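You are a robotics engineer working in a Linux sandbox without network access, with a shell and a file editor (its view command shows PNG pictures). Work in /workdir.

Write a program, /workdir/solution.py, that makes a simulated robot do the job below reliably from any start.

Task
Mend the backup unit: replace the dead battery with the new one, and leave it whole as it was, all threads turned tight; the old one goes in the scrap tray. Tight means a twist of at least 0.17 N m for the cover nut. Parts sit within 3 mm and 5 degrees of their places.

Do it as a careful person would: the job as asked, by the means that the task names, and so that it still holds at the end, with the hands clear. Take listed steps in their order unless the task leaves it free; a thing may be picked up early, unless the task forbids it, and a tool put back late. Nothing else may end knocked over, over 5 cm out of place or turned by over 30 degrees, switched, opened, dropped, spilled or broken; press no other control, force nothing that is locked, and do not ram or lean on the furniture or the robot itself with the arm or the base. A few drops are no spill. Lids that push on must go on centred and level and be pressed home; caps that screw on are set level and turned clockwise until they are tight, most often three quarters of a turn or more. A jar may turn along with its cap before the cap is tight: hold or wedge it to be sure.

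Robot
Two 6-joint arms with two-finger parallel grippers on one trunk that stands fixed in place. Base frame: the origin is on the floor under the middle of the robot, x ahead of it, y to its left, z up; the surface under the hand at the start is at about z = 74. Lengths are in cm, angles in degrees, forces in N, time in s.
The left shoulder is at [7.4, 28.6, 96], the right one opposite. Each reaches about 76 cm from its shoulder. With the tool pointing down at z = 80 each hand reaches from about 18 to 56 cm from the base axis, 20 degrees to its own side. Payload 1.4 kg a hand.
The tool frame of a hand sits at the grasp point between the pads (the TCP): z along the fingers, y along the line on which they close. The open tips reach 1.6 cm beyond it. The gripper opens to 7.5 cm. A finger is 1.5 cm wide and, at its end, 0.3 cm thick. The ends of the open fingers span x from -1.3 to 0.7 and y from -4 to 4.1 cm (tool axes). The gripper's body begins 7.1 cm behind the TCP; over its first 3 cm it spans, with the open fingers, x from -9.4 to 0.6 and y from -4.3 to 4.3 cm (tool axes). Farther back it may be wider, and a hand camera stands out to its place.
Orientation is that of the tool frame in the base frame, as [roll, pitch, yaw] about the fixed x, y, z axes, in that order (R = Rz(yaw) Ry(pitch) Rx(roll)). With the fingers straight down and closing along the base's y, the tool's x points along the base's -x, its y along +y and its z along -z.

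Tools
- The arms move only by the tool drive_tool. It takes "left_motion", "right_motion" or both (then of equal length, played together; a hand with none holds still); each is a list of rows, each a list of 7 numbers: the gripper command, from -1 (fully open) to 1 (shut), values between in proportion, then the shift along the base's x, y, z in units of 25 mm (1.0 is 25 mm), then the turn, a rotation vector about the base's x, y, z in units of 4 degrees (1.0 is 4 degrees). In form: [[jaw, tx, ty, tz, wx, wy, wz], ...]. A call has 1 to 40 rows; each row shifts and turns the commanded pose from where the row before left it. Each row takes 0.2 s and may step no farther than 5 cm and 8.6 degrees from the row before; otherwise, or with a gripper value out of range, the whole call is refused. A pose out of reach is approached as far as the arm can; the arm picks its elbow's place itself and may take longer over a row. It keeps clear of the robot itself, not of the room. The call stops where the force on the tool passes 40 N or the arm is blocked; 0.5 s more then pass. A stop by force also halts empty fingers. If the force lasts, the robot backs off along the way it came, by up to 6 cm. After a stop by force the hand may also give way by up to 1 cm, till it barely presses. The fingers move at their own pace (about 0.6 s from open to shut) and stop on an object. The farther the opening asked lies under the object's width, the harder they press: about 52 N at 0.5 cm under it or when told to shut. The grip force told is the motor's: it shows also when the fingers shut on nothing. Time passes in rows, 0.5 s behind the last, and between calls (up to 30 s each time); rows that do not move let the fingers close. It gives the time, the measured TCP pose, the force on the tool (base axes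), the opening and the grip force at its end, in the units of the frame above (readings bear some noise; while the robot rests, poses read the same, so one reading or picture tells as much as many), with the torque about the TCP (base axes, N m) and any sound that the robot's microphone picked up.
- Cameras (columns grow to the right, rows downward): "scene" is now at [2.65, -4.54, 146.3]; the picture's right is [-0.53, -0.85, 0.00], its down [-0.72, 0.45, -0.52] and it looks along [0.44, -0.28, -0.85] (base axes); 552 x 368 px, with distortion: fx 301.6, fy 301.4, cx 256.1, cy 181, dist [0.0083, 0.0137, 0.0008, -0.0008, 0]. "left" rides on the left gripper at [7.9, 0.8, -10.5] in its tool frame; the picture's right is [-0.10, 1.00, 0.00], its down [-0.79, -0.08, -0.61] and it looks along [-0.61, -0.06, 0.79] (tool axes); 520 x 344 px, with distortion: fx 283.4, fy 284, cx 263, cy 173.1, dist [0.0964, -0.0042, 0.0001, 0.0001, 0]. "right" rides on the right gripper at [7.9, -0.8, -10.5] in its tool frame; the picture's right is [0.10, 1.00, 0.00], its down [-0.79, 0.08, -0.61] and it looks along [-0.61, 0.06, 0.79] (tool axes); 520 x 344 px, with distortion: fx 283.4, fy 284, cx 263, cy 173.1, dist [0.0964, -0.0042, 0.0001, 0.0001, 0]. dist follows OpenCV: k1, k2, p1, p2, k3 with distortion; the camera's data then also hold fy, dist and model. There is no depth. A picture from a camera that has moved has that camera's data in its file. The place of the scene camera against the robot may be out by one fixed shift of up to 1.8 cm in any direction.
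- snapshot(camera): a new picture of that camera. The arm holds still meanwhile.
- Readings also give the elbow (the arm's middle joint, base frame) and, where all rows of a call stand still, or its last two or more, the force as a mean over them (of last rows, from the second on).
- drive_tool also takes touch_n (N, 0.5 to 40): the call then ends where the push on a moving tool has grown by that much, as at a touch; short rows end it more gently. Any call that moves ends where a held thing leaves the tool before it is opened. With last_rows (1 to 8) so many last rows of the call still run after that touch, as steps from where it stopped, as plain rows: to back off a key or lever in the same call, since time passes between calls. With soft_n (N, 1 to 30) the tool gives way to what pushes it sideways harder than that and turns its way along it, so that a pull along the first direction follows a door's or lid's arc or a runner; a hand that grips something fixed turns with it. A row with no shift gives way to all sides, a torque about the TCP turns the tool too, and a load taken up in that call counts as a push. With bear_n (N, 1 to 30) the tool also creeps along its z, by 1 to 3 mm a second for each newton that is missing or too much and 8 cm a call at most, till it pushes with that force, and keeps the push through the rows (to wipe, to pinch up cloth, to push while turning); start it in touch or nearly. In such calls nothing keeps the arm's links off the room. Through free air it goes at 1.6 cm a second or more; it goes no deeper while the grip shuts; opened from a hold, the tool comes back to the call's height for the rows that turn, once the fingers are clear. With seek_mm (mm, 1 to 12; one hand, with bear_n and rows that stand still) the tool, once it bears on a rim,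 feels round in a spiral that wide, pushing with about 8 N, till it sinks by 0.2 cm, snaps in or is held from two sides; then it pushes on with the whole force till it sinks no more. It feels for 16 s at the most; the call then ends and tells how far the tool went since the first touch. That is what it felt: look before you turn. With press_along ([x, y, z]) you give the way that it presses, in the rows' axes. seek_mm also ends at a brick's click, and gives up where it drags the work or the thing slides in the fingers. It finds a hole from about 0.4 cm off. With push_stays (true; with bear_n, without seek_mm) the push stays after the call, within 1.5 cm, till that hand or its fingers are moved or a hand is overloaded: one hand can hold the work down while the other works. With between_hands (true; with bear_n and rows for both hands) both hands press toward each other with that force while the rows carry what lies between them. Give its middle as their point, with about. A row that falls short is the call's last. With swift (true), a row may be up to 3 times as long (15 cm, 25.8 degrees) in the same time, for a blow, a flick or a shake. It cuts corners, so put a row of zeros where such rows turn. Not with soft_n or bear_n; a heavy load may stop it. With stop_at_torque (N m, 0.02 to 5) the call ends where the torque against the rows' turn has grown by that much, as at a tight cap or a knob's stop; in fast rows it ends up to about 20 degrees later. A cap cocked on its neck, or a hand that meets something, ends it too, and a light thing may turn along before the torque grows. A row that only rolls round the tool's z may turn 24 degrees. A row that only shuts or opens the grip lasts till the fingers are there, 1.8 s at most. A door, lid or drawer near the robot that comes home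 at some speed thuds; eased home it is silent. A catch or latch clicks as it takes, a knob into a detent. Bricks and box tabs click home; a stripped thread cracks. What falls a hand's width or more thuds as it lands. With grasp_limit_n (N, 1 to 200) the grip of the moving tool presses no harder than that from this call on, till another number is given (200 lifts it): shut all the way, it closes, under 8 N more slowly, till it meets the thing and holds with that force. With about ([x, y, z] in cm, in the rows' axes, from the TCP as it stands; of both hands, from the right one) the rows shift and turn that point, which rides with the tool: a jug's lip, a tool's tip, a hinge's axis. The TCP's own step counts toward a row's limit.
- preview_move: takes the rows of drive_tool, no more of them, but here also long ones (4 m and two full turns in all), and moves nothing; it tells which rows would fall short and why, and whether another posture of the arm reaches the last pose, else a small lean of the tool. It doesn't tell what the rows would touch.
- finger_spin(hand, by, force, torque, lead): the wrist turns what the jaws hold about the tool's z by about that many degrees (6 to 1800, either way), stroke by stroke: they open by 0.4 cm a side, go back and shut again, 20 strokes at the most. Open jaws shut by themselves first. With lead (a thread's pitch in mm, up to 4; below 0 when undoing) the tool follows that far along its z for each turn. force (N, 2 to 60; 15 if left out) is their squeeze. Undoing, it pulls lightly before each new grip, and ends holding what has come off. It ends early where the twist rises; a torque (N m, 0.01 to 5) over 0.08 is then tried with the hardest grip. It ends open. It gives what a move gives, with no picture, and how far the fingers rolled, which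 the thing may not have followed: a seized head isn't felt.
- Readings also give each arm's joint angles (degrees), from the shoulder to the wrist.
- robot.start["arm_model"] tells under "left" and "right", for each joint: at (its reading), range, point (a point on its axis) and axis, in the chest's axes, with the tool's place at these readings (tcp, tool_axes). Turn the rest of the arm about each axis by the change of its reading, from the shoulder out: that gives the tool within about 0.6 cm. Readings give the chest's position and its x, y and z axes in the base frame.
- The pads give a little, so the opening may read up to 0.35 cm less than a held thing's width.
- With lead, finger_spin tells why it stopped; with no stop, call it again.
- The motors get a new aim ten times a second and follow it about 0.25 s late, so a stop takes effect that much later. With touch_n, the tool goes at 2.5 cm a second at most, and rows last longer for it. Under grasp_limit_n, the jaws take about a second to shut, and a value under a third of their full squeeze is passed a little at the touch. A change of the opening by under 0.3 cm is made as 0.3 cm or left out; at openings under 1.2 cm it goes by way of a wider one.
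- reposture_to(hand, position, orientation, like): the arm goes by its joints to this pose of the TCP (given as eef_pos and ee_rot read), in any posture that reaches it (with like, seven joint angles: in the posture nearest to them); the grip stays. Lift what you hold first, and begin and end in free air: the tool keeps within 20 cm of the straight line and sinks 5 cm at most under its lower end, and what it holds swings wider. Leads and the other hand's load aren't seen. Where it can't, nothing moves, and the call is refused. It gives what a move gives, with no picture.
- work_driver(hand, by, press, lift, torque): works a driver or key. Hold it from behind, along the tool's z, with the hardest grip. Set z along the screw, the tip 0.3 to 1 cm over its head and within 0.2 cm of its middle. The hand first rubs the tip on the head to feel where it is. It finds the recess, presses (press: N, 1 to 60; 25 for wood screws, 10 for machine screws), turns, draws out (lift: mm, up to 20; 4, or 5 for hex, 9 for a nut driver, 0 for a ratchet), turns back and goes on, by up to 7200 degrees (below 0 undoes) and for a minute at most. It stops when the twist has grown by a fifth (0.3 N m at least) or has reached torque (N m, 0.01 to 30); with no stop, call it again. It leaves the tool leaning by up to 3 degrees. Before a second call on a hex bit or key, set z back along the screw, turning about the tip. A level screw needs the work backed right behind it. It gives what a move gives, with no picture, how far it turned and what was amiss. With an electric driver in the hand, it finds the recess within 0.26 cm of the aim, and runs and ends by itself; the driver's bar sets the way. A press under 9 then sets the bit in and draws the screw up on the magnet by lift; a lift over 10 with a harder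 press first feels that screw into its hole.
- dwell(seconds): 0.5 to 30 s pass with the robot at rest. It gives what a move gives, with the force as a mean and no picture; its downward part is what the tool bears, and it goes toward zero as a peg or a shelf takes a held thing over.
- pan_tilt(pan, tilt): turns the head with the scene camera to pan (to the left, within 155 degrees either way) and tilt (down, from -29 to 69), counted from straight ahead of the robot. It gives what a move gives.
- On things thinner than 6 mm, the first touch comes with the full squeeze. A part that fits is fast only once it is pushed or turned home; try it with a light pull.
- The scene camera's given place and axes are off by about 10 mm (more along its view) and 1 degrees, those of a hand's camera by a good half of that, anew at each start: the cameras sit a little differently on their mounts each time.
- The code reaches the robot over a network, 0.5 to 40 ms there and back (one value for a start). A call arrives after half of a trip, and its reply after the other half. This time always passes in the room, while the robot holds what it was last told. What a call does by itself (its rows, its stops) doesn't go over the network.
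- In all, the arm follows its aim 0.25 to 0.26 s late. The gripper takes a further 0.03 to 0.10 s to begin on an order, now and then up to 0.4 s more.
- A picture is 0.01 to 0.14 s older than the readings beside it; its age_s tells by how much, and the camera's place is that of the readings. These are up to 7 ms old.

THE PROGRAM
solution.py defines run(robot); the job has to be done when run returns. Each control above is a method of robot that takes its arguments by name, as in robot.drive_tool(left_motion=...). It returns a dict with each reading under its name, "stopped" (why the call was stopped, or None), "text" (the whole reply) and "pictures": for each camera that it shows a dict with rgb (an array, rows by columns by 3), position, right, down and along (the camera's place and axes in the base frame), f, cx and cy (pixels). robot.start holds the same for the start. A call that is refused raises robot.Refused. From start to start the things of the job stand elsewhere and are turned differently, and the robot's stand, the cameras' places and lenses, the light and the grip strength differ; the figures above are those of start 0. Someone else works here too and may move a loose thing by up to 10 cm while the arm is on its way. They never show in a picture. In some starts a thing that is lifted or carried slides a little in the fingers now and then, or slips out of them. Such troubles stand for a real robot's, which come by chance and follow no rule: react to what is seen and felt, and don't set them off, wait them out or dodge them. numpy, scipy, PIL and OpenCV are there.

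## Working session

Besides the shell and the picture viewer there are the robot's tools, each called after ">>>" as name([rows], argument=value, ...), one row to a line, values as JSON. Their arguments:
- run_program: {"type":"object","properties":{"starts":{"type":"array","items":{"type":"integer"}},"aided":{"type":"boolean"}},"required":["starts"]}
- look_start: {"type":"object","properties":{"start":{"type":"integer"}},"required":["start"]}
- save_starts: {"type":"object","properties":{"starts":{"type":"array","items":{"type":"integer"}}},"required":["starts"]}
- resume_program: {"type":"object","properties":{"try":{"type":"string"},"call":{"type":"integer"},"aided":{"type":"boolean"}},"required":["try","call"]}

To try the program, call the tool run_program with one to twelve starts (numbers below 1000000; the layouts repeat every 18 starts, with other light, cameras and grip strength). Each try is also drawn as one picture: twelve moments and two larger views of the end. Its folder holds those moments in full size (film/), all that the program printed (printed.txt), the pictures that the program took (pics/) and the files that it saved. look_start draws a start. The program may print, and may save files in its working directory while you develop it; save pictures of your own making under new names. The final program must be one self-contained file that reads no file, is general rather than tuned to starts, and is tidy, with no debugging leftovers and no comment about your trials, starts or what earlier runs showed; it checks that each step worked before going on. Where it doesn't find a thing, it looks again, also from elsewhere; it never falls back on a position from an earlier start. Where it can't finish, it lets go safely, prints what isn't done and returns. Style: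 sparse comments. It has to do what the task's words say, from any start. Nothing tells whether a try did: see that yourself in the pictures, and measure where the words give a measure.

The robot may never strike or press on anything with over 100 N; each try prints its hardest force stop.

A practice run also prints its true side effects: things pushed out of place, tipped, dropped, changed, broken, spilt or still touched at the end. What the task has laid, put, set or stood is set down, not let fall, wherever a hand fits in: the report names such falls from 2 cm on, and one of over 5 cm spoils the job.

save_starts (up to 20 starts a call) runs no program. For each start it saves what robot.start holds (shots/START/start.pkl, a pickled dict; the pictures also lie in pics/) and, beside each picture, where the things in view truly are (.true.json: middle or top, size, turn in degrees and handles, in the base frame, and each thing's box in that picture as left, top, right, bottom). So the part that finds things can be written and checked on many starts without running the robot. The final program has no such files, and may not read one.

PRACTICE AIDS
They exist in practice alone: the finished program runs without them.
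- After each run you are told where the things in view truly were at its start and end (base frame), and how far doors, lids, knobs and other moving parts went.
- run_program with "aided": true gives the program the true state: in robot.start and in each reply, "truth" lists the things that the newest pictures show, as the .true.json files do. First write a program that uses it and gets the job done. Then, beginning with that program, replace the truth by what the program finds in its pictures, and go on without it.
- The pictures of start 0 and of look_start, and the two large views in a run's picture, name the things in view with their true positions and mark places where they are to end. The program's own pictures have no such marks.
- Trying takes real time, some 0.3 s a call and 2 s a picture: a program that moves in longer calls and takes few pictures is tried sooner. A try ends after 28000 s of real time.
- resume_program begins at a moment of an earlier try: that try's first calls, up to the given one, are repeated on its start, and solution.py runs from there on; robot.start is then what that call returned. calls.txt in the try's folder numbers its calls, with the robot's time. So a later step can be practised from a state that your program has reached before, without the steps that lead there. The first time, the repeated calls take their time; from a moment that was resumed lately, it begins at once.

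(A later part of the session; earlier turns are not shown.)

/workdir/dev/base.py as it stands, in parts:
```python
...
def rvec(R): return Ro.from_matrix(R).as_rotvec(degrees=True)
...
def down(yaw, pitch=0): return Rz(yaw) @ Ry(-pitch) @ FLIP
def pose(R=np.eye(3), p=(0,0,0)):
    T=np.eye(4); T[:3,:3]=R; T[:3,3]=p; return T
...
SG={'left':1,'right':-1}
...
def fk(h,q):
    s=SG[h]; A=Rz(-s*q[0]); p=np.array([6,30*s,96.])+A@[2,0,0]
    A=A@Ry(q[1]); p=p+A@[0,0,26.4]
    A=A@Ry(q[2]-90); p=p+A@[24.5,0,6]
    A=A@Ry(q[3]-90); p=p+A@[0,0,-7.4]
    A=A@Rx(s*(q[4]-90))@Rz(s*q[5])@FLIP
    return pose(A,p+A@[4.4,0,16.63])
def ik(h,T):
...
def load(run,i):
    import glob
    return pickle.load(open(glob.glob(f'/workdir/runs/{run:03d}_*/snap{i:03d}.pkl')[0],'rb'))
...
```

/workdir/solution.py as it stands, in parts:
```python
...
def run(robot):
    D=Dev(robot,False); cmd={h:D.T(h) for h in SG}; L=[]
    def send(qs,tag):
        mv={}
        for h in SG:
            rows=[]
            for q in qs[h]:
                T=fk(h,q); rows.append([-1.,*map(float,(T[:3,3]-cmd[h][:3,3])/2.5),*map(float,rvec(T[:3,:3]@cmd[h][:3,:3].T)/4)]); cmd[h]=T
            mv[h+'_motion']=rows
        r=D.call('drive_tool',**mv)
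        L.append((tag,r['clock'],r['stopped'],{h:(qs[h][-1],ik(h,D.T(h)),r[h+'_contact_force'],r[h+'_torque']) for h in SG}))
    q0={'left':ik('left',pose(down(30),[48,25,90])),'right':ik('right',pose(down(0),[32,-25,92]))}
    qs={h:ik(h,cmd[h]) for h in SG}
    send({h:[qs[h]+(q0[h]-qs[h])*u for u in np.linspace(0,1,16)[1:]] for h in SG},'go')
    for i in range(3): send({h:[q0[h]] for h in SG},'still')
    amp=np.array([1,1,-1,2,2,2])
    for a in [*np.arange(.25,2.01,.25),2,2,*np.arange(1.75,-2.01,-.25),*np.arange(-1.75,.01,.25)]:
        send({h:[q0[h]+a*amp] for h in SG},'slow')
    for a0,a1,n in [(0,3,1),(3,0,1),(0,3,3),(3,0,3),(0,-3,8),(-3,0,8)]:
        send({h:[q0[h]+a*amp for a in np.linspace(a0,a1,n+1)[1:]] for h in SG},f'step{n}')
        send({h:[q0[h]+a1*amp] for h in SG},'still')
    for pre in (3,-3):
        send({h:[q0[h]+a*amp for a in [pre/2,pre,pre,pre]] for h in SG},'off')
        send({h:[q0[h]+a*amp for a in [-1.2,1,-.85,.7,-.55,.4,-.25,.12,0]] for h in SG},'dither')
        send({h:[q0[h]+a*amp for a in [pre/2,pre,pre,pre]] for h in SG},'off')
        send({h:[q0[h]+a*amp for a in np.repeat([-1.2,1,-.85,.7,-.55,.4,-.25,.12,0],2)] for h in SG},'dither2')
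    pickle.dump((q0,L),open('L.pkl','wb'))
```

```bash
cd /workdir; cat dev/trk.py dev/models.py dev/fing.py dev/ba.py tmp/mm.py
```

```text
from base import *
from scipy.ndimage import gaussian_filter1d

class Part:
    """Coloured boxes, upright cylinders and flat prints, with sample points along their edges."""
    def __init__(s, step=.3):
        s.step=step; s.boxes=[]; s.cyls=[]; s.rows=[]
    def line(s,a,b,out,rad=0.,wt=1.,step=None):
        a,b=np.array(a,float),np.array(b,float); L=np.linalg.norm(b-a); n=max(1,int(round(L/(step or s.step))))
        for u in (np.arange(n)+.5)/n: s.rows.append([*(a+u*(b-a)),*((b-a)/L),*out,rad,wt])
    def box(s,x,y,z,col,rad=0.,wt=1.,step=None):
        lo,hi=np.array([x,y,z],float).T
        s.boxes.append([*lo,*hi,*col])
        if wt==0: return s
        for k in range(3):
            i,j=(k+1)%3,(k+2)%3
            if hi[k]-lo[k]<.05: continue
            for si in (-1,1):
                for sj in (-1,1):
                    if (hi[i]-lo[i]<.05 and si<0) or (hi[j]-lo[j]<.05 and sj<0): continue
                    a=(lo+hi)/2; out=np.zeros(3); out[i],out[j]=si,sj
                    a=a+out*((hi-lo)/2-rad); b=a.copy(); a[k],b[k]=lo[k]+rad,hi[k]-rad
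                    s.line(a,b,out,rad,wt,step)
        return s
    def cyl(s,x,y,r,z,col,wt=1.,step=None):
        s.cyls.append([x,y,r,*z,*col])
        if wt==0: return s
        n=max(10,int(2*np.pi*r/(step or s.step)))
        for h in z if z[1]-z[0]>.05 else z[1:]:
            for a in np.arange(n)*2*np.pi/n:
                c,d=np.cos(a),np.sin(a); s.rows.append([x+r*c,y+r*d,h,-d,c,0,c,d,0,0,wt])
        if z[1]-z[0]>.05:
            for sg in (1,-1): s.line([x,y,z[0]] if sg>0 else [x,y,z[1]],[x,y,z[1]] if sg>0 else [x,y,z[0]],[0,0,0],r,wt,step)
        return s
    def done(s):
        s.B=np.array(s.boxes,'f4').reshape(-1,9); s.C=np.array(s.cyls,'f4').reshape(-1,8); s.E=np.array(s.rows,float).reshape(-1,11)
        return s
    def cast(s,o,d):
        """Depth, colour and face number of what each ray meets first."""
        n=len(d); depth=np.full(n,np.inf); col=np.full((n,3),np.nan); face=np.full(n,-1); k=np.arange(n)
        d=np.where(np.abs(d)<1e-7,1e-7,d).astype('f4'); o=o.astype('f4')
        if len(s.B):
            near=[];far=[]
            for i in range(3):
                a=(s.B[:,i]-o[i])/d[:,i,None]; b=(s.B[:,3+i]-o[i])/d[:,i,None]
                near.append(np.minimum(a,b)); far.append(np.maximum(a,b))
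            t=np.maximum(np.maximum(near[0],near[1]),near[2])
            t[(t>np.minimum(np.minimum(far[0],far[1]),far[2]))|(t<0)]=np.inf
            m=t.argmin(1); depth=t[k,m].astype(float); hit=np.isfinite(depth)
            col[hit]=s.B[m[hit],6:]; face[hit]=(3*m+np.argmax([q[k,m] for q in near],0))[hit]
        if len(s.C):
            ox,oy=o[0]-s.C[:,0],o[1]-s.C[:,1]
            a=(d[:,0]**2+d[:,1]**2)[:,None]; b=d[:,:1]*ox+d[:,1:2]*oy; q=b*b-a*(ox*ox+oy*oy-s.C[:,2]**2)
            root=np.sqrt(np.maximum(q,0)); z0=(s.C[:,3]-o[2])/d[:,2:]; z1=(s.C[:,4]-o[2])/d[:,2:]
            side=(-b-root)/a; t=np.maximum(side,np.minimum(z0,z1))
            t[(q<0)|(t>np.minimum((root-b)/a,np.maximum(z0,z1)))|(t<0)]=np.inf
            m=t.argmin(1); hit=t[k,m]<depth; depth[hit]=t[k,m][hit]; col[hit]=s.C[m[hit],5:]
            face[hit]=(3*(len(s.B)+m)+(t[k,m]>side[k,m]))[hit]
        return depth,col,face

def cast(scene,d):
    depth=np.full(len(d),np.inf); col=np.full((len(d),3),np.nan); face=np.full(len(d),-1)
    for i,(part,T) in enumerate(scene):
        R=T[:3,:3]; t,c,f=part.cast(-R.T@T[:3,3],d@R); m=t<depth
        depth[m],col[m],face[m]=t[m],c[m],f[m]+1000*i
    return depth,col,face

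def unit(v): return v/np.maximum(np.linalg.norm(v,axis=-1,keepdims=True),1e-9)

def outline(pic,part,T,others=(),mask=None):
    """The part's edge points that show in the picture, and the colour step to expect at each."""
    E=part.E; P=app(T,E[:,:3]); D=E[:,3:6]@T[:3,:3].T; out=E[:,6:9]@T[:3,:3].T
    N=unit(np.cross(P,D)); side=(N*out).sum(1); N[side<0]*=-1
    isbox=np.abs(E[:,6:9]).sum(1)>1.9
    rad=E[:,9:10]
    sil=np.abs(side)>=.999
    P=P+np.where((isbox&~sil)[:,None],unit(out),N)*rad
    uv=proj(pic,P); h,w=pic['rgb'].shape[:2]
    keep=(P[:,2]>2)&(uv[:,0]>3)&(uv[:,0]<w-4)&(uv[:,1]>4)&(uv[:,1]<h-4)&(np.abs((unit(P)*D).sum(1))<.97)
    if mask is not None: keep[keep]=~mask[np.round(uv[keep,1]).astype(int),np.round(uv[keep,0]).astype(int)]
    idx=np.flatnonzero(keep); P,N,D,E,isbox,sil=P[keep],N[keep],D[keep],E[keep],isbox[keep],sil[keep]
    dist=np.linalg.norm(P,axis=1); off=N*(.7*dist/pic['f']+.45*E[:,9]*(isbox&sil))[:,None]
    t,c,f=cast([(part,T),*others],unit(np.vstack([P-off,P+off]))); n=len(P)
    near=np.minimum(t[:n],t[n:]); slack=.25+E[:,9]+.008*dist
    keep=(f[:n]!=f[n:])&(np.abs(near-dist)<slack)&(np.where(t[:n]<t[n:],f[:n],f[n:])<1000)|(f[:n]!=f[n:])&(np.abs(t[:n]-dist)<slack)&(np.abs(t[n:]-dist)<slack)
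    step=c[n:]-c[:n]
    for a,b,sg in ((c[:n],c[n:],1),(c[n:],c[:n],-1)):
        m=np.isnan(b[:,0])&(a.max(1)<70); step[m]=60*sg
    step=np.nan_to_num(step); size=np.linalg.norm(step,axis=1)
    step[size<30]=0
    wt=E[:,10]*np.where(size<30,.4,1.)
    Ti=inv(T)
    return dict(idx=idx[keep],P=app(Ti,P[keep]),D=D[keep]@T[:3,:3],N=N[keep]@T[:3,:3],step=unit(step[keep]),wt=wt[keep])

def normals(pic,o,T):
    P=app(T,o['P']); uv=proj(pic,P)
    t=unit(proj(pic,P+.02*o['D']@T[:3,:3].T)-uv); n=np.c_[-t[:,1],t[:,0]]
    n*=np.sign(((proj(pic,P+.02*o['N']@T[:3,:3].T)-uv)*n).sum(1))[:,None]
    return P,uv,n

def prepared(pic):
    if 'smooth' not in pic: pic['smooth']=cv2.GaussianBlur(pic['rgb'].astype('f4'),(0,0),.7)
    return pic['smooth']

def profiles(pic,o,uv,n,reach):
    s=np.arange(-reach-.5,reach+.75,.5); t=np.c_[n[:,1],-n[:,0]]; v=0
    for k in (-1,0,1):
        q=((uv+k*t)[:,None]+s[None,:,None]*n[:,None]).astype('f4')
        v=v+cv2.remap(prepared(pic),q[...,0],q[...,1],cv2.INTER_LINEAR,borderMode=cv2.BORDER_REPLICATE)/3
    g=v[:,2:]-v[:,:-2]
    known=np.abs(o['step']).sum(1)>0
    return s[1:-1],np.where(known[:,None],(g*o['step'][:,None]).sum(2),np.linalg.norm(g,axis=2))

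def measure(pic,o,T,reach):
    P,uv,n=normals(pic,o,T); s,g=profiles(pic,o,uv,n,reach)
    peak=np.zeros(g.shape,bool); peak[:,1:-1]=(g[:,1:-1]>=g[:,:-2])&(g[:,1:-1]>g[:,2:])
    score=np.where(peak,np.sqrt(np.maximum(g,0))*np.exp(-.5*(s/reach)**2*2),0)
    j=np.clip(score.argmax(1),1,len(s)-2); k=np.arange(len(j)); a,b,c=g[k,j-1],g[k,j],g[k,j+1]
    at=s[j]+.5*np.clip((a-c)/np.minimum(2*(a-2*b+c),-1e-6),-1,1)
    wt=o['wt']*(score.max(1)>0)*np.clip((b-2)/10,0,1)
    return uv+at[:,None]*n,n,wt

def jac(pic,o,T,n):
    P=app(T,o['P']); uv=proj(pic,P)
    G=np.stack([((proj(pic,P+1e-3*e)-uv)*n).sum(1)*1e3 for e in np.eye(3)],1)@T[:3,:3]
    return uv,np.c_[np.radians(np.cross(o['P'],G)),G]

def twist(x): return pose(rot(x[:3]),x[3:6])
def untwist(T): return np.r_[rvec(T[:3,:3]),T[:3,3]]

def refine(pic,part,T,sig,others=(),mask=None,reaches=(6,4,3,2,2),prior=None):
    prior=T if prior is None else prior; W=np.diag(1/np.array(sig,float)**2); H=W; fit=0; o=None
    for i,reach in enumerate(reaches):
        if i in (0,len(reaches)-2): o=outline(pic,part,T,others,mask)
        if len(o['P'])<8: return dict(T=T,H=W,fit=0,n=0,rms=9)
        at,n,wt=measure(pic,o,T,reach); dark=np.sign(o['step'].sum(1)); bias=0
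        for it in range(3):
            uv,J=jac(pic,o,T,n); r=((at-uv)*n).sum(1); J=np.c_[J,dark]
            w=wt/(1+((r-bias*dark)/(.25*reach))**2)**2
            H=J.T@(J*w[:,None]); b=J.T@(w*r); H[:6,:6]+=W; H[6,6]+=25; b[:6]-=W@untwist(inv(prior)@T)
            x=np.linalg.solve(H,b); T=T@twist(x); bias=x[6]
        r=r-bias*dark; fit=(wt*(np.abs(r)<1)).sum()/o['wt'].sum()
    return dict(T=T,H=H[:6,:6],fit=fit,n=len(r),rms=np.sqrt((w*r*r).sum()/max(w.sum(),1e-9)),bias=bias,o=o,at=at,w=w,r=r,nrm=n)

def draw(pic,res,sc=3,gain=1,im=None):
    if im is None: im=zoom(pic,None,sc,gain)
    if 'o' not in res: return im
    uv=proj(pic,app(res['T'],res['o']['P']))
    for q,a,w,w0 in zip(uv,res['at'],res['w'],res['o']['wt']):
        cv2.circle(im,tuple(np.round((q+.5)*sc-.5).astype(int)),1,(0,255,0) if w>.3*w0 else (0,0,255),-1)
    return im

def scores(pic,o,Ts,gap,most=250):
    """How well each of the poses Ts puts the outline on steps of the expected kind."""
    key=('blur',gap)
    if key not in pic: pic[key]=cv2.GaussianBlur(np.sqrt(pic['rgb'].astype('f4')+10),(0,0),gap/2)
    _,_,n=normals(pic,o,Ts[0]); k=np.linspace(0,len(n)-1,min(most,len(n))).astype(int); n=n[k]
    uv=proj(pic,np.einsum('tij,nj->tni',Ts[:,:3,:3],o['P'][k])+Ts[:,None,:3,3])
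    a,b=(cv2.remap(pic[key],*np.moveaxis((uv+s*gap*n).astype('f4'),2,0),cv2.INTER_LINEAR,borderMode=cv2.BORDER_REPLICATE) for s in (1,-1))
    known=np.abs(o['step'][k]).sum(1)>0
    g=np.where(known,((a-b)*o['step'][k]).sum(2),.5*np.linalg.norm(a-b,axis=2))
    return (np.tanh(g/2.5)*o['wt'][k]).sum(1)/o['wt'][k].sum()
from trk import *
BEIGE=(170,172,152); BLACK=(38,38,38); CREAM=(218,215,170); GREY=(70,70,70); STEEL=(150,150,150)
def cover(g={}):
    g={**dict(x0=-8.0,pitch=.801,w=.28,y0=2.827,y1=5.42,lx=3.51,ly0=-5.3,ly1=-2.29,hx=3.16,hy=.77,hz=10.96,h0=8.86,rad=.2,top=8.8,X=10,Y=6.5,zc=4),**g}
    p=Part(.4); t=g['top']
    p.box((-g['X'],g['X']),(-g['Y'],g['Y']),(g['zc'],t),BEIGE)
    for i in range(20):
        x=g['x0']+g['pitch']*i; p.box((x,x+g['w']),(g['y0'],g['y1']),(t,t+.01),BLACK,step=.6)
    p.box((-g['lx'],g['lx']),(g['ly0'],g['ly1']),(t,t+.01),CREAM)
    p.box((-g['hx'],g['hx']),(-g['hy'],g['hy']),(g['h0'],g['hz']),BLACK,rad=g['rad'],step=.25)
    return p
def closed(g={}):
    p=cover(g); g={**dict(nx=7.2,ny=-3.1,nr=1.21,nz=10.36,n0=9.22,z0=0.5,zc=4,CX=10,CY=6.5),**g}
    p.box((-g['CX'],g['CX']),(-g['CY'],g['CY']),(g['z0'],g['zc']),GREY)
    for sx in (-1,1): p.cyl(sx*g['nx'],g['ny'],g['nr'],(g['n0'],g['nz']),BLACK,step=.2)
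    return p.done()
from trk import *
FINGER=np.array([[-5.72,.275,-4.22],[-1.755,.005,.15],[-.49,.005,1.56],[.535,.015,1.575],[.60,.265,1.595],[.61,.76,-1.165],[.64,2.325,-4.995],[.7,2.55,-6.4],[.3,2.6,-7.3],[-3,2.6,-7.3]])
def finger(side,width): return FINGER*[1,side,1]+[0,side*width/2,0]
def finger_outline(pic,width,T):
    eye=inv(T)[:3,3]; P=[];D=[];N=[]
    for side in (-1,1):
        v=finger(side,width)
        for i,(n,lo,hi) in enumerate([(14,.25,1),(12,0,1),(5,0,1),(2,0,1),(12,0,1),(18,0,.85)]):
            if i<3 and eye[1]*side>width/2-.3: continue
            q=v[i]+(lo+(hi-lo)*(np.arange(n)+.5)/n)[:,None]*(v[i+1]-v[i]); d=np.tile(unit(v[i+1]-v[i]),(n,1))
            P.append(q); D.append(d); N.append(-side*unit(np.cross(q-eye,d)))
    P=np.vstack(P)
    return dict(P=P,D=np.vstack(D),N=np.vstack(N),step=np.ones((len(P),3))/3**.5,wt=np.ones(len(P)))
def fit_mount(pic,width,T0):
    g=np.arange(-1.75,1.8,.25); Ts=np.array([T0]+[T0@pose(p=[a,b,c]) for a in g for b in g for c in g])
    T=Ts[scores(pic,finger_outline(pic,width,T0),Ts,4).argmax()]
    for reach in (10,8,6,4,3,2,2):
        o=finger_outline(pic,width,T); at,n,wt=measure(pic,o,T,reach)
        for it in range(3):
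            H=np.diag([.7,.7,.7,.1,.1,.1]); b=-H@untwist(inv(T0)@T)
            uv,J=jac(pic,o,T,n); r=((at-uv)*n).sum(1); w=wt/(1+(r/(.3*reach))**2)**2
            T=T@twist(np.linalg.solve(H+J.T@(J*w[:,None]),b+J.T@(w*r)))
    return T,(wt*(np.abs(r)<1)).mean()
def finger_mask(pic,width,T):
    m=np.zeros(pic['rgb'].shape[:2],'u1')
    for side in (-1,1):
        v=np.vstack([finger(side,width),[[-7,side*width/2,-6],[.6,side*width/2,-6.5]]])
        cv2.fillPoly(m,[np.round(proj(pic,app(T,v[:-1]))).astype('i4')],1)
        cv2.fillPoly(m,[np.round(proj(pic,app(T,v[[3,4,5,6,7,11]]))).astype('i4')],1)
    cv2.fillPoly(m,[np.round(proj(pic,app(T,[[.6,-6.5,-6.25],[.6,0,-6.25],[.6,6.5,-6.25],[0,5,-9.5],[0,-5,-9.5]]))).astype('i4')],1)
    return cv2.dilate(m,np.ones((7,7),'u1'))>0
def given_mount(r,h,p): return inv(campose(p))@pose(R_of(r[h+'_ee_rot']),r[h+'_eef_pos'])
from models import *
def ba(build,g,views,intr=(),iters=(5,4,3,2,2,2),sig=.3,verbose=True,fixpose=False):
    """views: list of dict(pic,T,mask,others); g: dict of free params"""
    g=dict(g); keys=list(g); I=dict.fromkeys(intr,0.)
    def lens(p,I):
        q=dict(p); q['f']=p['f']*(1+I.get('f',0)/100); q['fy']=p['fy']*(1+I.get('f',0)/100+I.get('asp',0)/100); q['cx']=p['cx']+I.get('cx',0); q['cy']=p['cy']+I.get('cy',0)
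        d=np.array(p['dist'],float); d[0]+=I.get('k1',0)/100; d[1]+=I.get('k2',0)/100; q['dist']=d; return q
    for reach in iters:
        M=build(g); dE=[]
        for k in keys:
            for eps in (1e-4,-1e-4):
                E2=build({**g,k:g[k]+eps}).E
                if E2.shape==M.E.shape: break
            dE.append((E2-M.E)/eps)
        ng=len(keys)+len(I); H=np.zeros((ng,ng)); b=np.zeros(ng); back=[]; tot=0;tw=0
        for v in views:
            prepared(v['pic']); p=lens(v['pic'],I); T=v['T']
            o=outline(p,M,T,v.get('others',()),v.get('mask')); at,n,wt=measure(p,o,T,reach)
            uv,J=jac(p,o,T,n); r=((at-uv)*n).sum(1); dark=np.sign(o['step'].sum(1)); G=J[:,3:6]
            Jg=[]
            for d in dE:
                d=d[o['idx']]; E=M.E[o['idx']]; off=(o['P']-E[:,:3])/np.maximum(E[:,9:10],1e-6)
                Jg.append((G*(d[:,:3]+off*d[:,9:10])).sum(1))
            for k in I: Jg.append(((proj(lens(v['pic'],{**I,k:I[k]+1e-3}),app(T,o['P']))-uv)*n).sum(1)*1e3)
            Jg=np.array(Jg).T.reshape(len(r),ng); J=np.c_[J,dark]
            w=wt/(1+((r-v.get('bias',0)*dark)/(.3*reach))**2)**(1 if reach>2 else 2)
            A=J.T@(J*w[:,None])+np.diag([1e8 if fixpose else .01]*6+[25]); B=J.T@(Jg*w[:,None]); a=J.T@(w*r); Ai=np.linalg.inv(A)
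            H+=Jg.T@(Jg*w[:,None])-B.T@Ai@B; b+=Jg.T@(w*r)-B.T@Ai@a; back.append((Ai,B,a)); tot+=(w*r*r).sum(); tw+=w.sum()
        H+=np.diag([1/sig**2]*len(keys)+[.01]*len(I)); x=np.linalg.solve(H,b)
        for v,(Ai,B,a) in zip(views,back):
            y=Ai@(a-B@x); v['T']=v['T']@twist(y); v['bias']=y[6]
        for k,d in zip(keys,x): g[k]+=d
        for k,d in zip(I,x[len(keys):]): I[k]+=d
        if verbose: print('rms %.3f w %.0f'%(np.sqrt(tot/tw),tw))
    sd=np.sqrt(np.diag(np.linalg.inv(H)))*.3
    print(', '.join('%s=%.3f(%.3f)'%(k,v,s) for (k,v),s in zip([*g.items(),*I.items()],sd)))
    return g,I
import sys, cv2, numpy as np
# usage: mm.py out cols scale rot files...
out, cols, sc, rot = sys.argv[1], int(sys.argv[2]), float(sys.argv[3]), int(sys.argv[4])
ims=[]
for f in sys.argv[5:]:
    im=cv2.imread(f)
    if rot and 'scene' not in f: im=im[::-1,::-1]
    im=cv2.resize(im,(int(520*sc),int(344*sc)),interpolation=cv2.INTER_CUBIC if sc>1 else cv2.INTER_AREA)
    im=np.ascontiguousarray(im)
    cv2.putText(im,f.split('/')[-1][:-4],(5,16),0,0.5,(0,255,255),1)
    ims.append(im)
while len(ims)%cols: ims.append(ims[0]*0)
cv2.imwrite(out,np.vstack([np.hstack(ims[i:i+cols]) for i in range(0,len(ims),cols)]))
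```

View /workdir/start0/pics/000_scene.png

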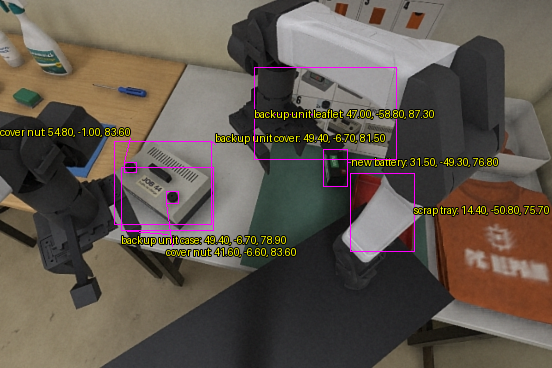

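```bash
cd /workdir; ls tmp runs/005_start4 runs/005_start4/pics; cat runs/005_start4/printed.txt | cut -c1-330 | head -60
```

```text
runs/005_start4:
calls.txt
film
film.png
pics
printed.txt
snap000.pkl
snap001.pkl
snap002.pkl
snap003.pkl
snap004.pkl
snap005.pkl
snap006.pkl
snap007.pkl
snap008.pkl
snap009.pkl
solution.py

runs/005_start4/pics:
000_left.json
000_left.png
000_right.json
000_right.png
000_scene.json
000_scene.png
003_left.json
003_left.png
006_left.json
006_left.png
008_left.json
008_left.png
010_left.json
010_left.png
014_left.json
014_left.png
016_left.json
016_left.png
018_left.json
018_left.png
022_left.json
022_left.png
024_left.json
024_left.png
027_left.json
027_left.png

tmp:
V.pkl
a.png
b.png
c.py
cov.pkl
g.py
g2.py
k.py
m0.png
m1.png
mm.py
mont.py
drive_tool {} t 2.4 [41.55, 26.66, 89.8] [179.7, 0.0, -150.4] F [-4.5, -0.4, 0.4] M [0.01, 0.05, -0.03] w 7.49 0.1 []
drive_tool {} t 3.9 [41.56, 26.66, 89.81] [179.7, 0.0, -150.4] F [-5.1, 0.8, -0.1] M [0.03, 0.06, -0.02] w 7.49 0.0 []
drive_tool {} t 5.7 [41.59, 26.65, 89.76] [179.7, 0.0, -150.1] F [-4.7, 0.4, -0.5] M [0.06, 0.06, -0.02] w 5.0 0.0 []
drive_tool {} t 7.5 [41.67, 26.65, 89.73] [179.7, 0.0, -150.2] F [-5.3, 0.0, -0.9] M [0.06, 0.03, -0.03] w 2.48 0.1 []
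drive_tool {} t 9.2 [41.68, 26.63, 89.74] [179.7, 0.0, -150.2] F [-3.8, 0.4, -0.1] M [0.05, 0.03, -0.06] w 0.0 45.8 []
drive_tool {} t 11.8 [41.67, 26.67, 89.75] [179.6, 0.0, -150.2] F [-1.1, 0.7, 0.1] M [0.0, -0.03, -0.05] w 3.99 0.0 []
drive_tool {} t 13.2 [42.43, 26.64, 87.02] [-179.9, 0.6, -150.1] F [-0.5, 0.5, 1.0] M [0.07, 0.07, 0.02] w 3.99 0.0 []
drive_tool {} t 14.3 [42.06, 26.64, 85.67] [-179.6, 0.5, -149.9] F [0.0, 0.2, 1.9] M [0.06, 0.06, -0.04] w 3.99 0.1 []
drive_tool {'touch_n': 4} t 15.3 [41.84, 26.66, 85.52] [-180.0, -0.1, -150.0] F [-1.3, -0.2, -1.0] M [0.03, -0.01, -0.03] w 3.99 0.0 ["stopped in row 2 (left hand): the force on the tool changed by as much as was asked; the commanded pose now lies on the row's line, as far along as the tool got"]
drive_tool {} t 16.7 [41.8, 26.61, 85.55] [-179.9, -0.3, -150.0] F [-4.5, -0.7, -1.0] M [0.07, -0.03, 0.0] w 3.99 0.0 []
drive_tool {} t 18.0 [41.82, 26.62, 85.61] [-179.9, -0.3, -150.0] F [-3.3, -0.1, -1.1] M [0.04, -0.03, 0.0] w 3.99 0.1 []
drive_tool {'grasp_limit_n': 15} t 21.2 [41.9, 26.55, 85.81] [-179.8, -0.3, -149.9] F [-0.3, 0.2, -0.8] M [0.01, 0.01, -0.05] w 2.31 16.0 []
finger_spin {'hand': 'left', 'by': -360, 'force': 25, 'lead': -1} t 92.3 [40.38, 25.99, 84.62] [174.0, -1.0, -67.9] F [0.0, 0.3, 7.2] M [0.22, -0.11, 0.05] w 7.46 0.0 ['fingers rolled: -63.0', 'strokes: 4']
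taken
[{'name': 'backup unit case', 'centre': [41.5, 34.4, 78.9], 'size': [20.0, 13.0, 9.9], 'yaw': -62.0, 'tilt': 0, 'foot_top_z': [74.0, 83.9]}, {'name': 'new battery', 'centre': [56.4, 0.7, 76.8], 'size': [9.7, 4.3, 5.6], 'yaw': -168.0, 'tilt': 0, 'foot_top_z': [74.0, 79.6]}, {'name': 'backup unit cover', 'centre': [41.5, 34.4, 81.
```

```bash
cd /workdir; sed -i 's/\[(0,3,1),(3,0,1),(0,3,3)/[(0,1.5,1),(1.5,0,1),(0,3,3)/; s/\[pre\/2,pre,pre,pre\]/[pre\/3,pre*2\/3,pre,pre,pre]/g; s/\[-1.2,1,-.85,.7,-.55,.4,-.25,.12,0\]/np.sign(pre)*np.array([2,1,0,-.8,.7,-.6,.5,-.4,.3,-.2,.1,0])/g' solution.py; sed -i 's/amp=np.array(\[1,1,-1,2,2,2\])/amp=np.array([1,1,-1,2,2,2])/' solution.py; python - <<'E'
import sys; sys.path.insert(0,'/workdir/dev')
from base import *
amp=np.array([1,1,-1,2,2,2])
for h,T in (('left',pose(down(30),[48,25,90])),('right',pose(down(0),[32,-25,92]))):
    q=ik(h,T); T2=fk(h,q+1.5*amp); print(np.linalg.norm(rvec(T2[:3,:3]@T[:3,:3].T)),np.linalg.norm(T2[:3,3]-T[:3,3]))
E
cat solution.py
```

```text
4.47339876192638 0.9009545990858736
4.473398761926392 0.5522225218643432
import sys; sys.path.insert(0,'/workdir/dev')
from base import *
def run(robot):
    D=Dev(robot,False); cmd={h:D.T(h) for h in SG}; L=[]
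    def send(qs,tag):
        mv={}
        for h in SG:
            rows=[]
            for q in qs[h]:
                T=fk(h,q); rows.append([-1.,*map(float,(T[:3,3]-cmd[h][:3,3])/2.5),*map(float,rvec(T[:3,:3]@cmd[h][:3,:3].T)/4)]); cmd[h]=T
            mv[h+'_motion']=rows
        r=D.call('drive_tool',**mv)
        L.append((tag,r['clock'],r['stopped'],{h:(qs[h][-1],ik(h,D.T(h)),r[h+'_contact_force'],r[h+'_torque']) for h in SG}))
    q0={'left':ik('left',pose(down(30),[48,25,90])),'right':ik('right',pose(down(0),[32,-25,92]))}
    qs={h:ik(h,cmd[h]) for h in SG}
    send({h:[qs[h]+(q0[h]-qs[h])*u for u in np.linspace(0,1,16)[1:]] for h in SG},'go')
    for i in range(3): send({h:[q0[h]] for h in SG},'still')
    amp=np.array([1,1,-1,2,2,2])
    for a in [*np.arange(.25,2.01,.25),2,2,*np.arange(1.75,-2.01,-.25),*np.arange(-1.75,.01,.25)]:
        send({h:[q0[h]+a*amp] for h in SG},'slow')
    for a0,a1,n in [(0,1.5,1),(1.5,0,1),(0,3,3),(3,0,3),(0,-3,8),(-3,0,8)]:
        send({h:[q0[h]+a*amp for a in np.linspace(a0,a1,n+1)[1:]] for h in SG},f'step{n}')
        send({h:[q0[h]+a1*amp] for h in SG},'still')
    for pre in (3,-3):
        send({h:[q0[h]+a*amp for a in [pre/3,pre*2/3,pre,pre,pre]] for h in SG},'off')
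        send({h:[q0[h]+a*amp for a in np.sign(pre)*np.array([2,1,0,-.8,.7,-.6,.5,-.4,.3,-.2,.1,0])] for h in SG},'dither')
        send({h:[q0[h]+a*amp for a in [pre/3,pre*2/3,pre,pre,pre]] for h in SG},'off')
        send({h:[q0[h]+a*amp for a in np.repeat(np.sign(pre)*np.array([2,1,0,-.8,.7,-.6,.5,-.4,.3,-.2,.1,0]),2)] for h in SG},'dither2')
    pickle.dump((q0,L),open('L.pkl','wb'))
```

>>> run_program(starts=[1,3], aided=true)

```text
start 1: the program ran to its end; ended at 65 s after 58 calls; force stops 0; side effects: none; picture: runs/008_start1/film.png
truly, at the start (base frame, cm): backup unit case middle [49.9, 37.2, 78.9], turned -91.0 degrees; new battery middle [58.3, 1.0, 76.8], turned -102.0 degrees; backup unit cover middle [49.9, 37.2, 81.5], turned -91.0 degrees; cover nut middle [47.0, 44.4, 83.6], turned -91.0 degrees; cover nut middle [46.7, 30.0, 83.6], turned -91.0 degrees; scrap tray top [50.8, -18.9, 74.4], turned -72.0 degrees; scrap tray middle [50.8, -18.9, 75.7], turned -72.0 degrees; folded orange t-shirt middle [50.7, -47.7, 76.9], turned -89.0 degrees; folded orange t-shirt middle [52.5, -48.4, 74.9], turned -91.0 degrees
truly, at the end (base frame, cm): backup unit case middle [49.9, 37.2, 78.9], turned -91.0 degrees; new battery middle [58.3, 1.0, 76.8], turned -102.0 degrees; backup unit cover middle [49.9, 37.2, 81.5], turned -91.0 degrees; cover nut middle [47.0, 44.4, 83.6], turned -91.0 degrees; cover nut middle [46.7, 30.0, 83.6], turned -91.0 degrees; scrap tray top [50.8, -18.9, 74.4], turned -72.0 degrees; scrap tray middle [50.8, -18.9, 75.7], turned -72.0 degrees; folded orange t-shirt middle [50.7, -47.7, 76.9], turned -89.0 degrees; folded orange t-shirt middle [52.5, -48.4, 74.9], turned -91.0 degrees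; backup unit leaflet middle [80.8, 0.7, 87.3], turned -95.0 degrees

start 3: the program ran to its end; ended at 67 s after 58 calls; force stops 0; side effects: none; picture: runs/008_start3/film.png
truly, at the start (base frame, cm): backup unit case middle [52.1, 17.9, 78.9], turned -73.0 degrees; new battery middle [70.9, -13.6, 76.8], turned -85.0 degrees; backup unit cover middle [52.1, 17.9, 81.5], turned -73.0 degrees; cover nut middle [47.0, 23.8, 83.6], turned -73.0 degrees; cover nut middle [51.3, 10.1, 83.6], turned -73.0 degrees; scrap tray top [50.9, -23.6, 74.4], turned -93.0 degrees; scrap tray middle [50.9, -23.6, 75.7], turned -93.0 degrees
truly, at the end (base frame, cm): backup unit case middle [52.1, 17.9, 78.9], turned -73.0 degrees; new battery middle [70.9, -13.6, 76.8], turned -85.0 degrees; backup unit cover middle [52.1, 17.9, 81.5], turned -73.0 degrees; cover nut middle [47.0, 23.8, 83.6], turned -73.0 degrees; cover nut middle [51.3, 10.1, 83.6], turned -73.0 degrees; scrap tray top [50.9, -23.6, 74.4], turned -93.0 degrees; scrap tray middle [50.9, -23.6, 75.7], turned -93.0 degrees; screen cloth middle [63.2, 60.2, 74.3], its own corners [[53.7, 49.5, 74.3], [73.4, 50.6, 74.3], [72.3, 70.4, 74.3], [52.6, 69.3, 74.3]], 100% lying open
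```

```bash
cd /workdir; python - <<'E'
import sys; sys.path.insert(0,'/workdir/dev')
from base import *
for run in ('008_start1','008_start3')[:1]:
    q0,L=pickle.load(open(f'runs/{run}/L.pkl','rb'))
    for tag,t,st,d in L:
        s='%-7s %5.1f'%(tag,t)
        for h in SG:
            qc,qm,F,M=d[h]
            s+=' | %5.2f '%(qc[0]-q0[h][0])+' '.join('%5.2f'%x for x in qm-qc)+' '+' '.join('%4.1f'%x for x in (fk(h,qm)-fk(h,qc))[:3,3]*10)
        print(s)
E
```

```text
go        3.5 |  0.00 -0.21 -0.90  1.20 -0.03  0.06 -0.41 -4.1  2.2  1.7 |  0.00 -0.25  0.95 -0.75 -0.56  0.26 -0.15  5.9 -1.1 -1.9
still     4.2 |  0.00 -0.18 -0.99  1.26 -0.16  0.17 -0.38 -3.7  2.3  2.0 |  0.00 -0.23  0.94 -0.71 -0.69  0.28 -0.13  6.2 -1.0 -2.1
still     5.0 |  0.00 -0.21 -1.06  1.38 -0.27  0.08 -0.41 -3.7  2.3  2.0 |  0.00 -0.21  0.92 -0.68 -0.70  0.28 -0.21  6.1 -1.0 -2.1
still     5.7 |  0.00 -0.20 -1.03  1.33 -0.25  0.08 -0.40 -3.6  2.2  2.0 |  0.00 -0.21  0.92 -0.68 -0.70  0.28 -0.21  6.1 -1.0 -2.1
slow      6.4 |  0.25 -0.24 -1.15  1.36 -0.54 -0.25 -0.39 -2.4  1.4  2.7 |  0.25 -0.20  0.64 -0.32 -0.66 -0.12 -0.15  4.0 -0.0 -2.1
slow      7.1 |  0.50 -0.32 -0.93  1.01 -0.44 -0.59 -0.52 -1.6  1.0  2.7 |  0.50 -0.09  0.44 -0.11 -1.02 -0.35 -0.39  4.3  1.1 -2.3
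slow      7.8 |  0.75 -0.27 -0.87  0.85 -0.58 -0.54 -0.41 -0.4  0.7  2.7 |  0.75 -0.16  0.18  0.14 -0.69 -0.39 -0.11  1.9  0.6 -1.8
slow      8.6 |  1.00 -0.29 -0.69  0.61 -0.44 -0.59 -0.38 -0.0  0.6  2.5 |  1.00 -0.23 -0.07  0.38 -0.58 -0.51 -0.12  0.4  0.4 -1.5
slow      9.3 |  1.25 -0.24 -0.72  0.58 -0.24 -0.58 -0.27 -0.7  0.3  2.9 |  1.25 -0.08 -0.24  0.56 -0.65 -0.29 -0.42 -0.2  0.1 -1.5
slow     10.0 |  1.50 -0.29 -0.85  0.81 -0.55 -0.55 -0.26 -0.2  0.7  2.7 |  1.50 -0.26 -0.43  0.65 -0.57 -0.59 -0.46 -0.8  0.0 -0.9
slow     10.8 |  1.75 -0.18 -0.70  0.38 -0.34 -0.50 -0.57  0.4  0.1  3.4 |  1.75 -0.20 -0.64  0.59 -0.61 -0.44 -0.24 -0.2  0.2  0.2
slow     11.5 |  2.00 -0.37 -0.76  0.43 -0.32 -0.52 -0.59  0.3  1.5  3.6 |  2.00 -0.41 -0.86  0.75 -0.65 -0.64 -0.40 -0.6 -0.4  0.5
slow     12.2 |  2.00 -0.36 -0.72  0.35 -0.27 -0.52 -0.58  0.4  1.4  3.7 |  2.00 -0.40 -0.84  0.72 -0.64 -0.64 -0.39 -0.5 -0.3  0.5
slow     12.9 |  2.00 -0.36 -0.72  0.35 -0.27 -0.52 -0.58  0.4  1.4  3.7 |  2.00 -0.38 -0.83  0.71 -0.64 -0.64 -0.37 -0.5 -0.2  0.5
slow     13.6 |  1.75 -0.12 -0.44  0.06  0.03 -0.11 -0.20  0.1  0.6  2.9 |  1.75 -0.28 -0.58  0.45 -0.16 -0.23  0.08 -1.2 -0.7  0.8
slow     14.3 |  1.50 -0.01 -0.25 -0.09  0.02  0.24  0.36  0.8  0.5  2.0 |  1.50  0.13 -0.33  0.18  0.26  0.29  0.55 -1.7 -0.2  1.0
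slow     15.0 |  1.25  0.11  0.06 -0.33  0.37  0.68  0.53  0.1  0.8  0.8 |  1.25  0.06 -0.19  0.02  0.56  0.45  0.41 -2.1 -1.2  1.2
slow     15.7 |  1.00  0.32  0.26 -0.51  0.45  0.85  0.67  0.2 -0.3  0.1 |  1.00  0.35  0.09 -0.22  0.78  0.81  0.65 -2.0 -0.7  1.0
slow     16.4 |  0.75  0.08  0.52 -0.19  0.31  0.66  0.36 -0.9  1.2 -3.0 |  0.75  0.12  0.25 -0.37  0.72  0.32  0.47 -1.2 -0.3  0.8
slow     17.2 |  0.50  0.18  0.79 -0.48  0.55  0.62  0.49 -1.0  0.2 -3.6 |  0.50  0.32  0.37 -0.31  0.65  0.50  0.52 -1.4  0.2  0.0
slow     17.9 |  0.25  0.29  0.95 -0.62  0.74  0.72  0.55 -1.4 -0.3 -4.1 |  0.25  0.39  0.61 -0.44  0.74  0.56  0.54 -1.3  0.4 -0.5
slow     18.6 |  0.00  0.19  1.08 -0.59  0.51  0.77  0.49 -0.6  0.6 -5.4 |  0.00  0.40  0.63 -0.48  0.87  0.63  0.50 -1.6  0.1 -0.4
slow     19.3 | -0.25  0.35  1.18 -0.38  0.34  0.92  0.50 -1.0 -0.1 -7.0 | -0.25  0.45  0.65 -0.51  0.75  0.44  0.50 -1.1  1.0 -0.5
slow     20.0 | -0.50  0.23  0.84  0.30  0.00  0.67  0.43 -2.1  0.1 -7.3 | -0.50  0.42  0.86 -0.68  1.07  0.66  0.92 -1.6  0.5 -0.6
slow     20.9 | -0.75  0.16  1.00  0.09  0.26  0.53  0.41 -2.5  0.2 -7.5 | -0.75  0.49  0.98 -0.67  1.04  0.51  0.64 -1.7  1.0 -1.2
slow     21.6 | -1.00  0.10  1.39 -0.31  0.89  0.61  0.41 -3.7  0.9 -8.4 | -1.00  0.38  0.81 -0.50  0.68  0.52  0.48 -0.9  0.5 -1.3
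slow     22.4 | -1.25  0.10  1.21 -0.38  0.36  0.36  0.28 -1.1  0.1 -7.2 | -1.25  0.17  0.79 -0.51  0.72  0.27  0.33 -1.0  0.1 -1.2
slow     23.1 | -1.50  0.27  1.45 -0.62  0.72  0.60  0.50 -1.8 -0.6 -7.9 | -1.50  0.35  0.81 -0.57  0.94  0.40  0.46 -1.7  0.6 -1.0
slow     23.8 | -1.75  0.29  1.00 -0.03  0.51  0.86  0.58 -2.9 -0.0 -7.2 | -1.75  0.22  0.59 -0.22  0.57  0.35  0.28 -1.7  0.0 -1.6
slow     24.5 | -2.00  0.14  1.20 -0.25  0.82  0.55  0.50 -3.4  0.3 -7.5 | -2.00  0.19  0.83 -0.51  1.00  0.35  0.50 -2.1 -0.0 -1.3
slow     25.3 | -1.75 -0.04  1.01 -0.15  0.46  0.14  0.07 -2.2  0.7 -6.5 | -1.75  0.06  0.37 -0.22  0.47 -0.03  0.01 -1.1  0.2 -0.6
slow     26.0 | -1.50 -0.09  0.75  0.24 -0.08 -0.18 -0.23 -1.5  0.3 -6.3 | -1.50 -0.04  0.23 -0.02  0.13 -0.34 -0.23 -0.7  0.5 -0.8
slow     26.7 | -1.25 -0.28  0.46  0.49 -0.23 -0.51 -0.39 -1.6  0.9 -5.1 | -1.25 -0.23  0.00  0.21 -0.27 -0.63 -0.38  0.0  0.4 -0.8
slow     27.4 | -1.00 -0.19  0.25 -0.18  0.20 -0.47 -0.36 -0.4  0.3 -0.8 | -1.00 -0.08 -0.24  0.48 -0.64 -0.32 -0.17  0.3  0.5 -1.0
slow     28.1 | -0.75 -0.32 -0.00  0.04 -0.13 -0.70 -0.44  0.3  0.6  0.1 | -0.75 -0.22 -0.50  0.64 -0.83 -0.53 -0.17  0.5  0.4 -0.6
slow     28.9 | -0.50 -0.38 -0.16  0.17 -0.54 -0.88 -0.57  1.7  0.6  0.6 | -0.50 -0.15 -0.63  0.58 -0.57 -0.49 -0.25 -0.3  0.5  0.3
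slow     29.6 | -0.25 -0.25 -0.55  0.74 -0.59 -0.71 -0.39 -0.2  0.1  1.0 | -0.25 -0.33 -0.55  0.71 -0.74 -0.65 -0.28 -0.2  0.1 -0.6
slow     30.4 |  0.00 -0.26 -0.67  0.78 -0.55 -0.67 -0.35 -0.4  0.2  1.7 |  0.00 -0.02 -0.58  0.51 -0.70 -0.38 -0.12  0.5  1.0  0.2
step1    31.1 |  1.50 -0.14 -0.84  0.79 -0.71 -0.43 -0.30  0.4 -0.1  2.5 |  1.50 -0.25 -0.79  0.81 -0.67 -0.64 -0.15 -1.0  0.4  0.0
still    31.8 |  1.50 -0.14 -0.85  0.76 -0.72 -0.51 -0.31  0.6 -0.3  2.7 |  1.50 -0.19 -0.73  0.76 -0.68 -0.64 -0.18 -0.8  0.7 -0.1
step1    32.5 |  0.00  0.27  0.60 -0.80  0.70  0.39  0.27 -0.2 -1.0 -0.9 |  0.00  0.56  0.76 -0.81  0.76  0.59  0.46  0.3  1.3  0.1
still    33.2 |  0.00  0.27  0.63 -0.84  0.76  0.47  0.27 -0.3 -0.8 -1.0 |  0.00  0.53  0.73 -0.78  0.75  0.59  0.53  0.2  1.2  0.1
step3    34.4 |  3.00 -0.34 -0.95  0.60 -0.46 -0.66 -0.64  0.3  0.8  4.2 |  3.00 -0.12 -0.79  0.66 -0.76 -0.43 -0.28  0.0  0.5  0.3
still    35.1 |  3.00 -0.33 -0.92  0.53 -0.44 -0.66 -0.63  0.4  0.7  4.2 |  3.00 -0.13 -0.77  0.64 -0.75 -0.43 -0.28  0.1  0.5  0.3
step3    36.2 |  0.00  0.07  1.82 -1.32  1.27  0.49  0.36 -1.5  0.8 -7.2 |  0.00  0.30  0.38 -0.10  0.43  0.59  0.60 -1.5 -0.1 -1.0
still    36.9 |  0.00  0.09  1.86 -1.38  1.36  0.58  0.38 -1.6  0.9 -7.2 |  0.00  0.28  0.45 -0.16  0.52  0.57  0.58 -1.6 -0.2 -1.0
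step8    39.0 | -3.00  0.28  1.05  0.03  0.11  0.73  0.39 -1.6 -0.2 -8.1 | -3.00  0.40  0.65 -0.51  0.86  0.54  0.71 -1.6  0.7 -0.7
still    39.7 | -3.00  0.24  1.04 -0.01  0.16  0.73  0.35 -1.6  0.1 -7.9 | -3.00  0.38  0.65 -0.49  0.84  0.54  0.69 -1.6  0.6 -0.8
step8    41.8 |  0.00 -0.09 -0.81  0.70 -0.53 -0.42 -0.29 -0.1 -0.4  2.9 |  0.00 -0.14 -0.64  0.39 -0.42 -0.40 -0.04  0.1  0.5  1.1
still    42.5 |  0.00 -0.07 -0.75  0.58 -0.46 -0.42 -0.27  0.1 -0.5  3.0 |  0.00 -0.13 -0.57  0.33 -0.43 -0.40 -0.03  0.4  0.6  1.0
off      44.0 |  3.00 -0.32 -1.06  0.87 -0.55 -0.74 -0.53 -0.4  0.5  3.9 |  3.00 -0.02 -0.53  0.25 -0.46 -0.37 -0.18  0.7  1.0  0.9
dither   47.0 |  0.00 -0.10  0.64  0.49 -0.41  0.00  0.10 -1.0  0.7 -6.6 |  0.00  0.05  0.01  0.05  0.16  0.07  0.15 -0.9  0.0 -0.1
off      48.5 |  3.00 -0.20 -1.19  1.40 -0.91 -0.50 -0.69 -1.1  0.5  2.6 |  3.00 -0.11 -0.58  0.53 -0.54 -0.51 -0.28 -0.4  0.7  0.1
dither2  53.8 |  0.00 -0.02  0.20  0.48 -0.11 -0.02 -0.13 -1.9  0.3 -3.3 |  0.00  0.08  0.11  0.02  0.05 -0.13  0.18 -0.5  0.8 -0.5
off      55.3 | -3.00  0.24  1.03 -0.18  0.33  0.73  0.35 -1.6  0.1 -7.1 | -3.00  0.42  0.71 -0.36  0.67  0.62  0.53 -1.6  0.4 -1.7
dither   58.2 |  0.00  0.06 -0.54  0.28 -0.18  0.05  0.06  0.1 -0.3  2.6 |  0.00  0.19 -0.11  0.18  0.07  0.18  0.19 -1.2  0.3 -0.1
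off      59.8 | -3.00  0.13  1.54 -0.93  0.92  0.55  0.46 -1.2  0.3 -7.4 | -3.00  0.31  0.93 -0.59  0.69  0.72  0.51 -0.5 -0.3 -1.8
dither2  65.1 |  0.00 -0.03 -0.18 -0.05  0.00  0.03 -0.03  0.4  0.3  1.4 |  0.00  0.15  0.05  0.45 -0.27  0.16  0.15 -1.3  0.1 -2.0
```

```bash
cd /workdir; python - <<'E'
import sys; sys.path.insert(0,'/workdir/dev')
from base import *
def Jac(h,q):
    T=fk(h,q); J=np.zeros((6,6))
    for i in range(6):
        d=np.zeros(6); d[i]=1e-3; U=fk(h,q+d)
        J[:3,i]=(U[:3,3]-T[:3,3])/100/np.radians(1e-3); J[3:,i]=rvec(U[:3,:3]@T[:3,:3].T)/1e-3
    return J
for run in ('008_start1','008_start3'):
    q0,L=pickle.load(open(f'runs/{run}/L.pkl','rb'))
    for h in SG:
        E=np.array([d[h][1]-d[h][0] for _,_,_,d in L]); Tq=np.array([Jac(h,d[h][1]).T@np.r_[d[h][2],d[h][3]] for _,_,_,d in L])
        print(run,h)
        for j in range(6):
            A=np.c_[E[:,j],np.ones(len(E))]; c=np.linalg.lstsq(A,Tq[:,j],rcond=None)[0]
            print(j,'K Nm/deg %.3f off %.3f resid(deg) %.2f  band %.2f %.2f  tau %.2f %.2f'%(c[0],c[1],np.std(A@c-Tq[:,j])/abs(c[0]),*np.percentile(E[:,j],[15,85]),*np.percentile(Tq[:,j],[15,85])))
E
```

```text
008_start1 left
0 K Nm/deg 0.215 off 0.011 resid(deg) 0.98  band -0.30 0.24  tau -0.18 0.21
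1 K Nm/deg -0.618 off 0.322 resid(deg) 0.95  band -0.90 1.06  tau -0.62 1.17
2 K Nm/deg 2.191 off -0.091 resid(deg) 0.53  band -0.49 0.83  tau -1.56 2.28
3 K Nm/deg -2.179 off 0.240 resid(deg) 0.49  band -0.54 0.62  tau -1.42 1.88
4 K Nm/deg -0.053 off 0.022 resid(deg) 1.87  band -0.58 0.67  tau -0.08 0.12
5 K Nm/deg 0.437 off -0.010 resid(deg) 0.27  band -0.52 0.47  tau -0.27 0.22
008_start1 right
0 K Nm/deg 0.391 off -0.047 resid(deg) 0.32  band -0.23 0.39  tau -0.19 0.14
1 K Nm/deg -0.375 off 0.118 resid(deg) 0.56  band -0.64 0.81  tau -0.24 0.44
2 K Nm/deg 1.900 off -0.073 resid(deg) 0.32  band -0.58 0.64  tau -1.30 1.10
3 K Nm/deg -0.586 off -0.161 resid(deg) 1.09  band -0.69 0.76  tau -0.96 0.62
4 K Nm/deg -0.097 off 0.018 resid(deg) 0.92  band -0.52 0.57  tau -0.09 0.12
5 K Nm/deg 0.196 off -0.029 resid(deg) 0.26  band -0.28 0.54  tau -0.11 0.09
008_start3 left
0 K Nm/deg 0.574 off -0.075 resid(deg) 0.34  band -0.24 0.43  tau -0.28 0.23
1 K Nm/deg -0.556 off 0.148 resid(deg) 1.32  band -0.72 1.17  tau -0.89 0.82
2 K Nm/deg 2.808 off 0.089 resid(deg) 0.54  band -0.42 0.55  tau -2.06 1.87
3 K Nm/deg -1.546 off 0.197 resid(deg) 0.92  band -0.45 0.64  tau -1.71 1.61
4 K Nm/deg -0.101 off 0.007 resid(deg) 0.92  band -0.67 0.67  tau -0.11 0.13
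5 K Nm/deg 0.449 off 0.005 resid(deg) 0.28  band -0.50 0.42  tau -0.26 0.24
008_start3 right
0 K Nm/deg 0.373 off -0.002 resid(deg) 0.49  band -0.31 0.38  tau -0.21 0.24
1 K Nm/deg -0.496 off 0.156 resid(deg) 0.43  band -0.55 0.80  tau -0.32 0.47
2 K Nm/deg 2.170 off -0.075 resid(deg) 0.28  band -0.45 0.64  tau -1.29 1.37
3 K Nm/deg -0.947 off 0.016 resid(deg) 0.44  band -0.68 0.73  tau -0.82 0.72
4 K Nm/deg -0.099 off -0.006 resid(deg) 1.07  band -0.71 0.76  tau -0.15 0.12
5 K Nm/deg 0.194 off 0.008 resid(deg) 0.30  band -0.60 0.55  tau -0.12 0.14
```

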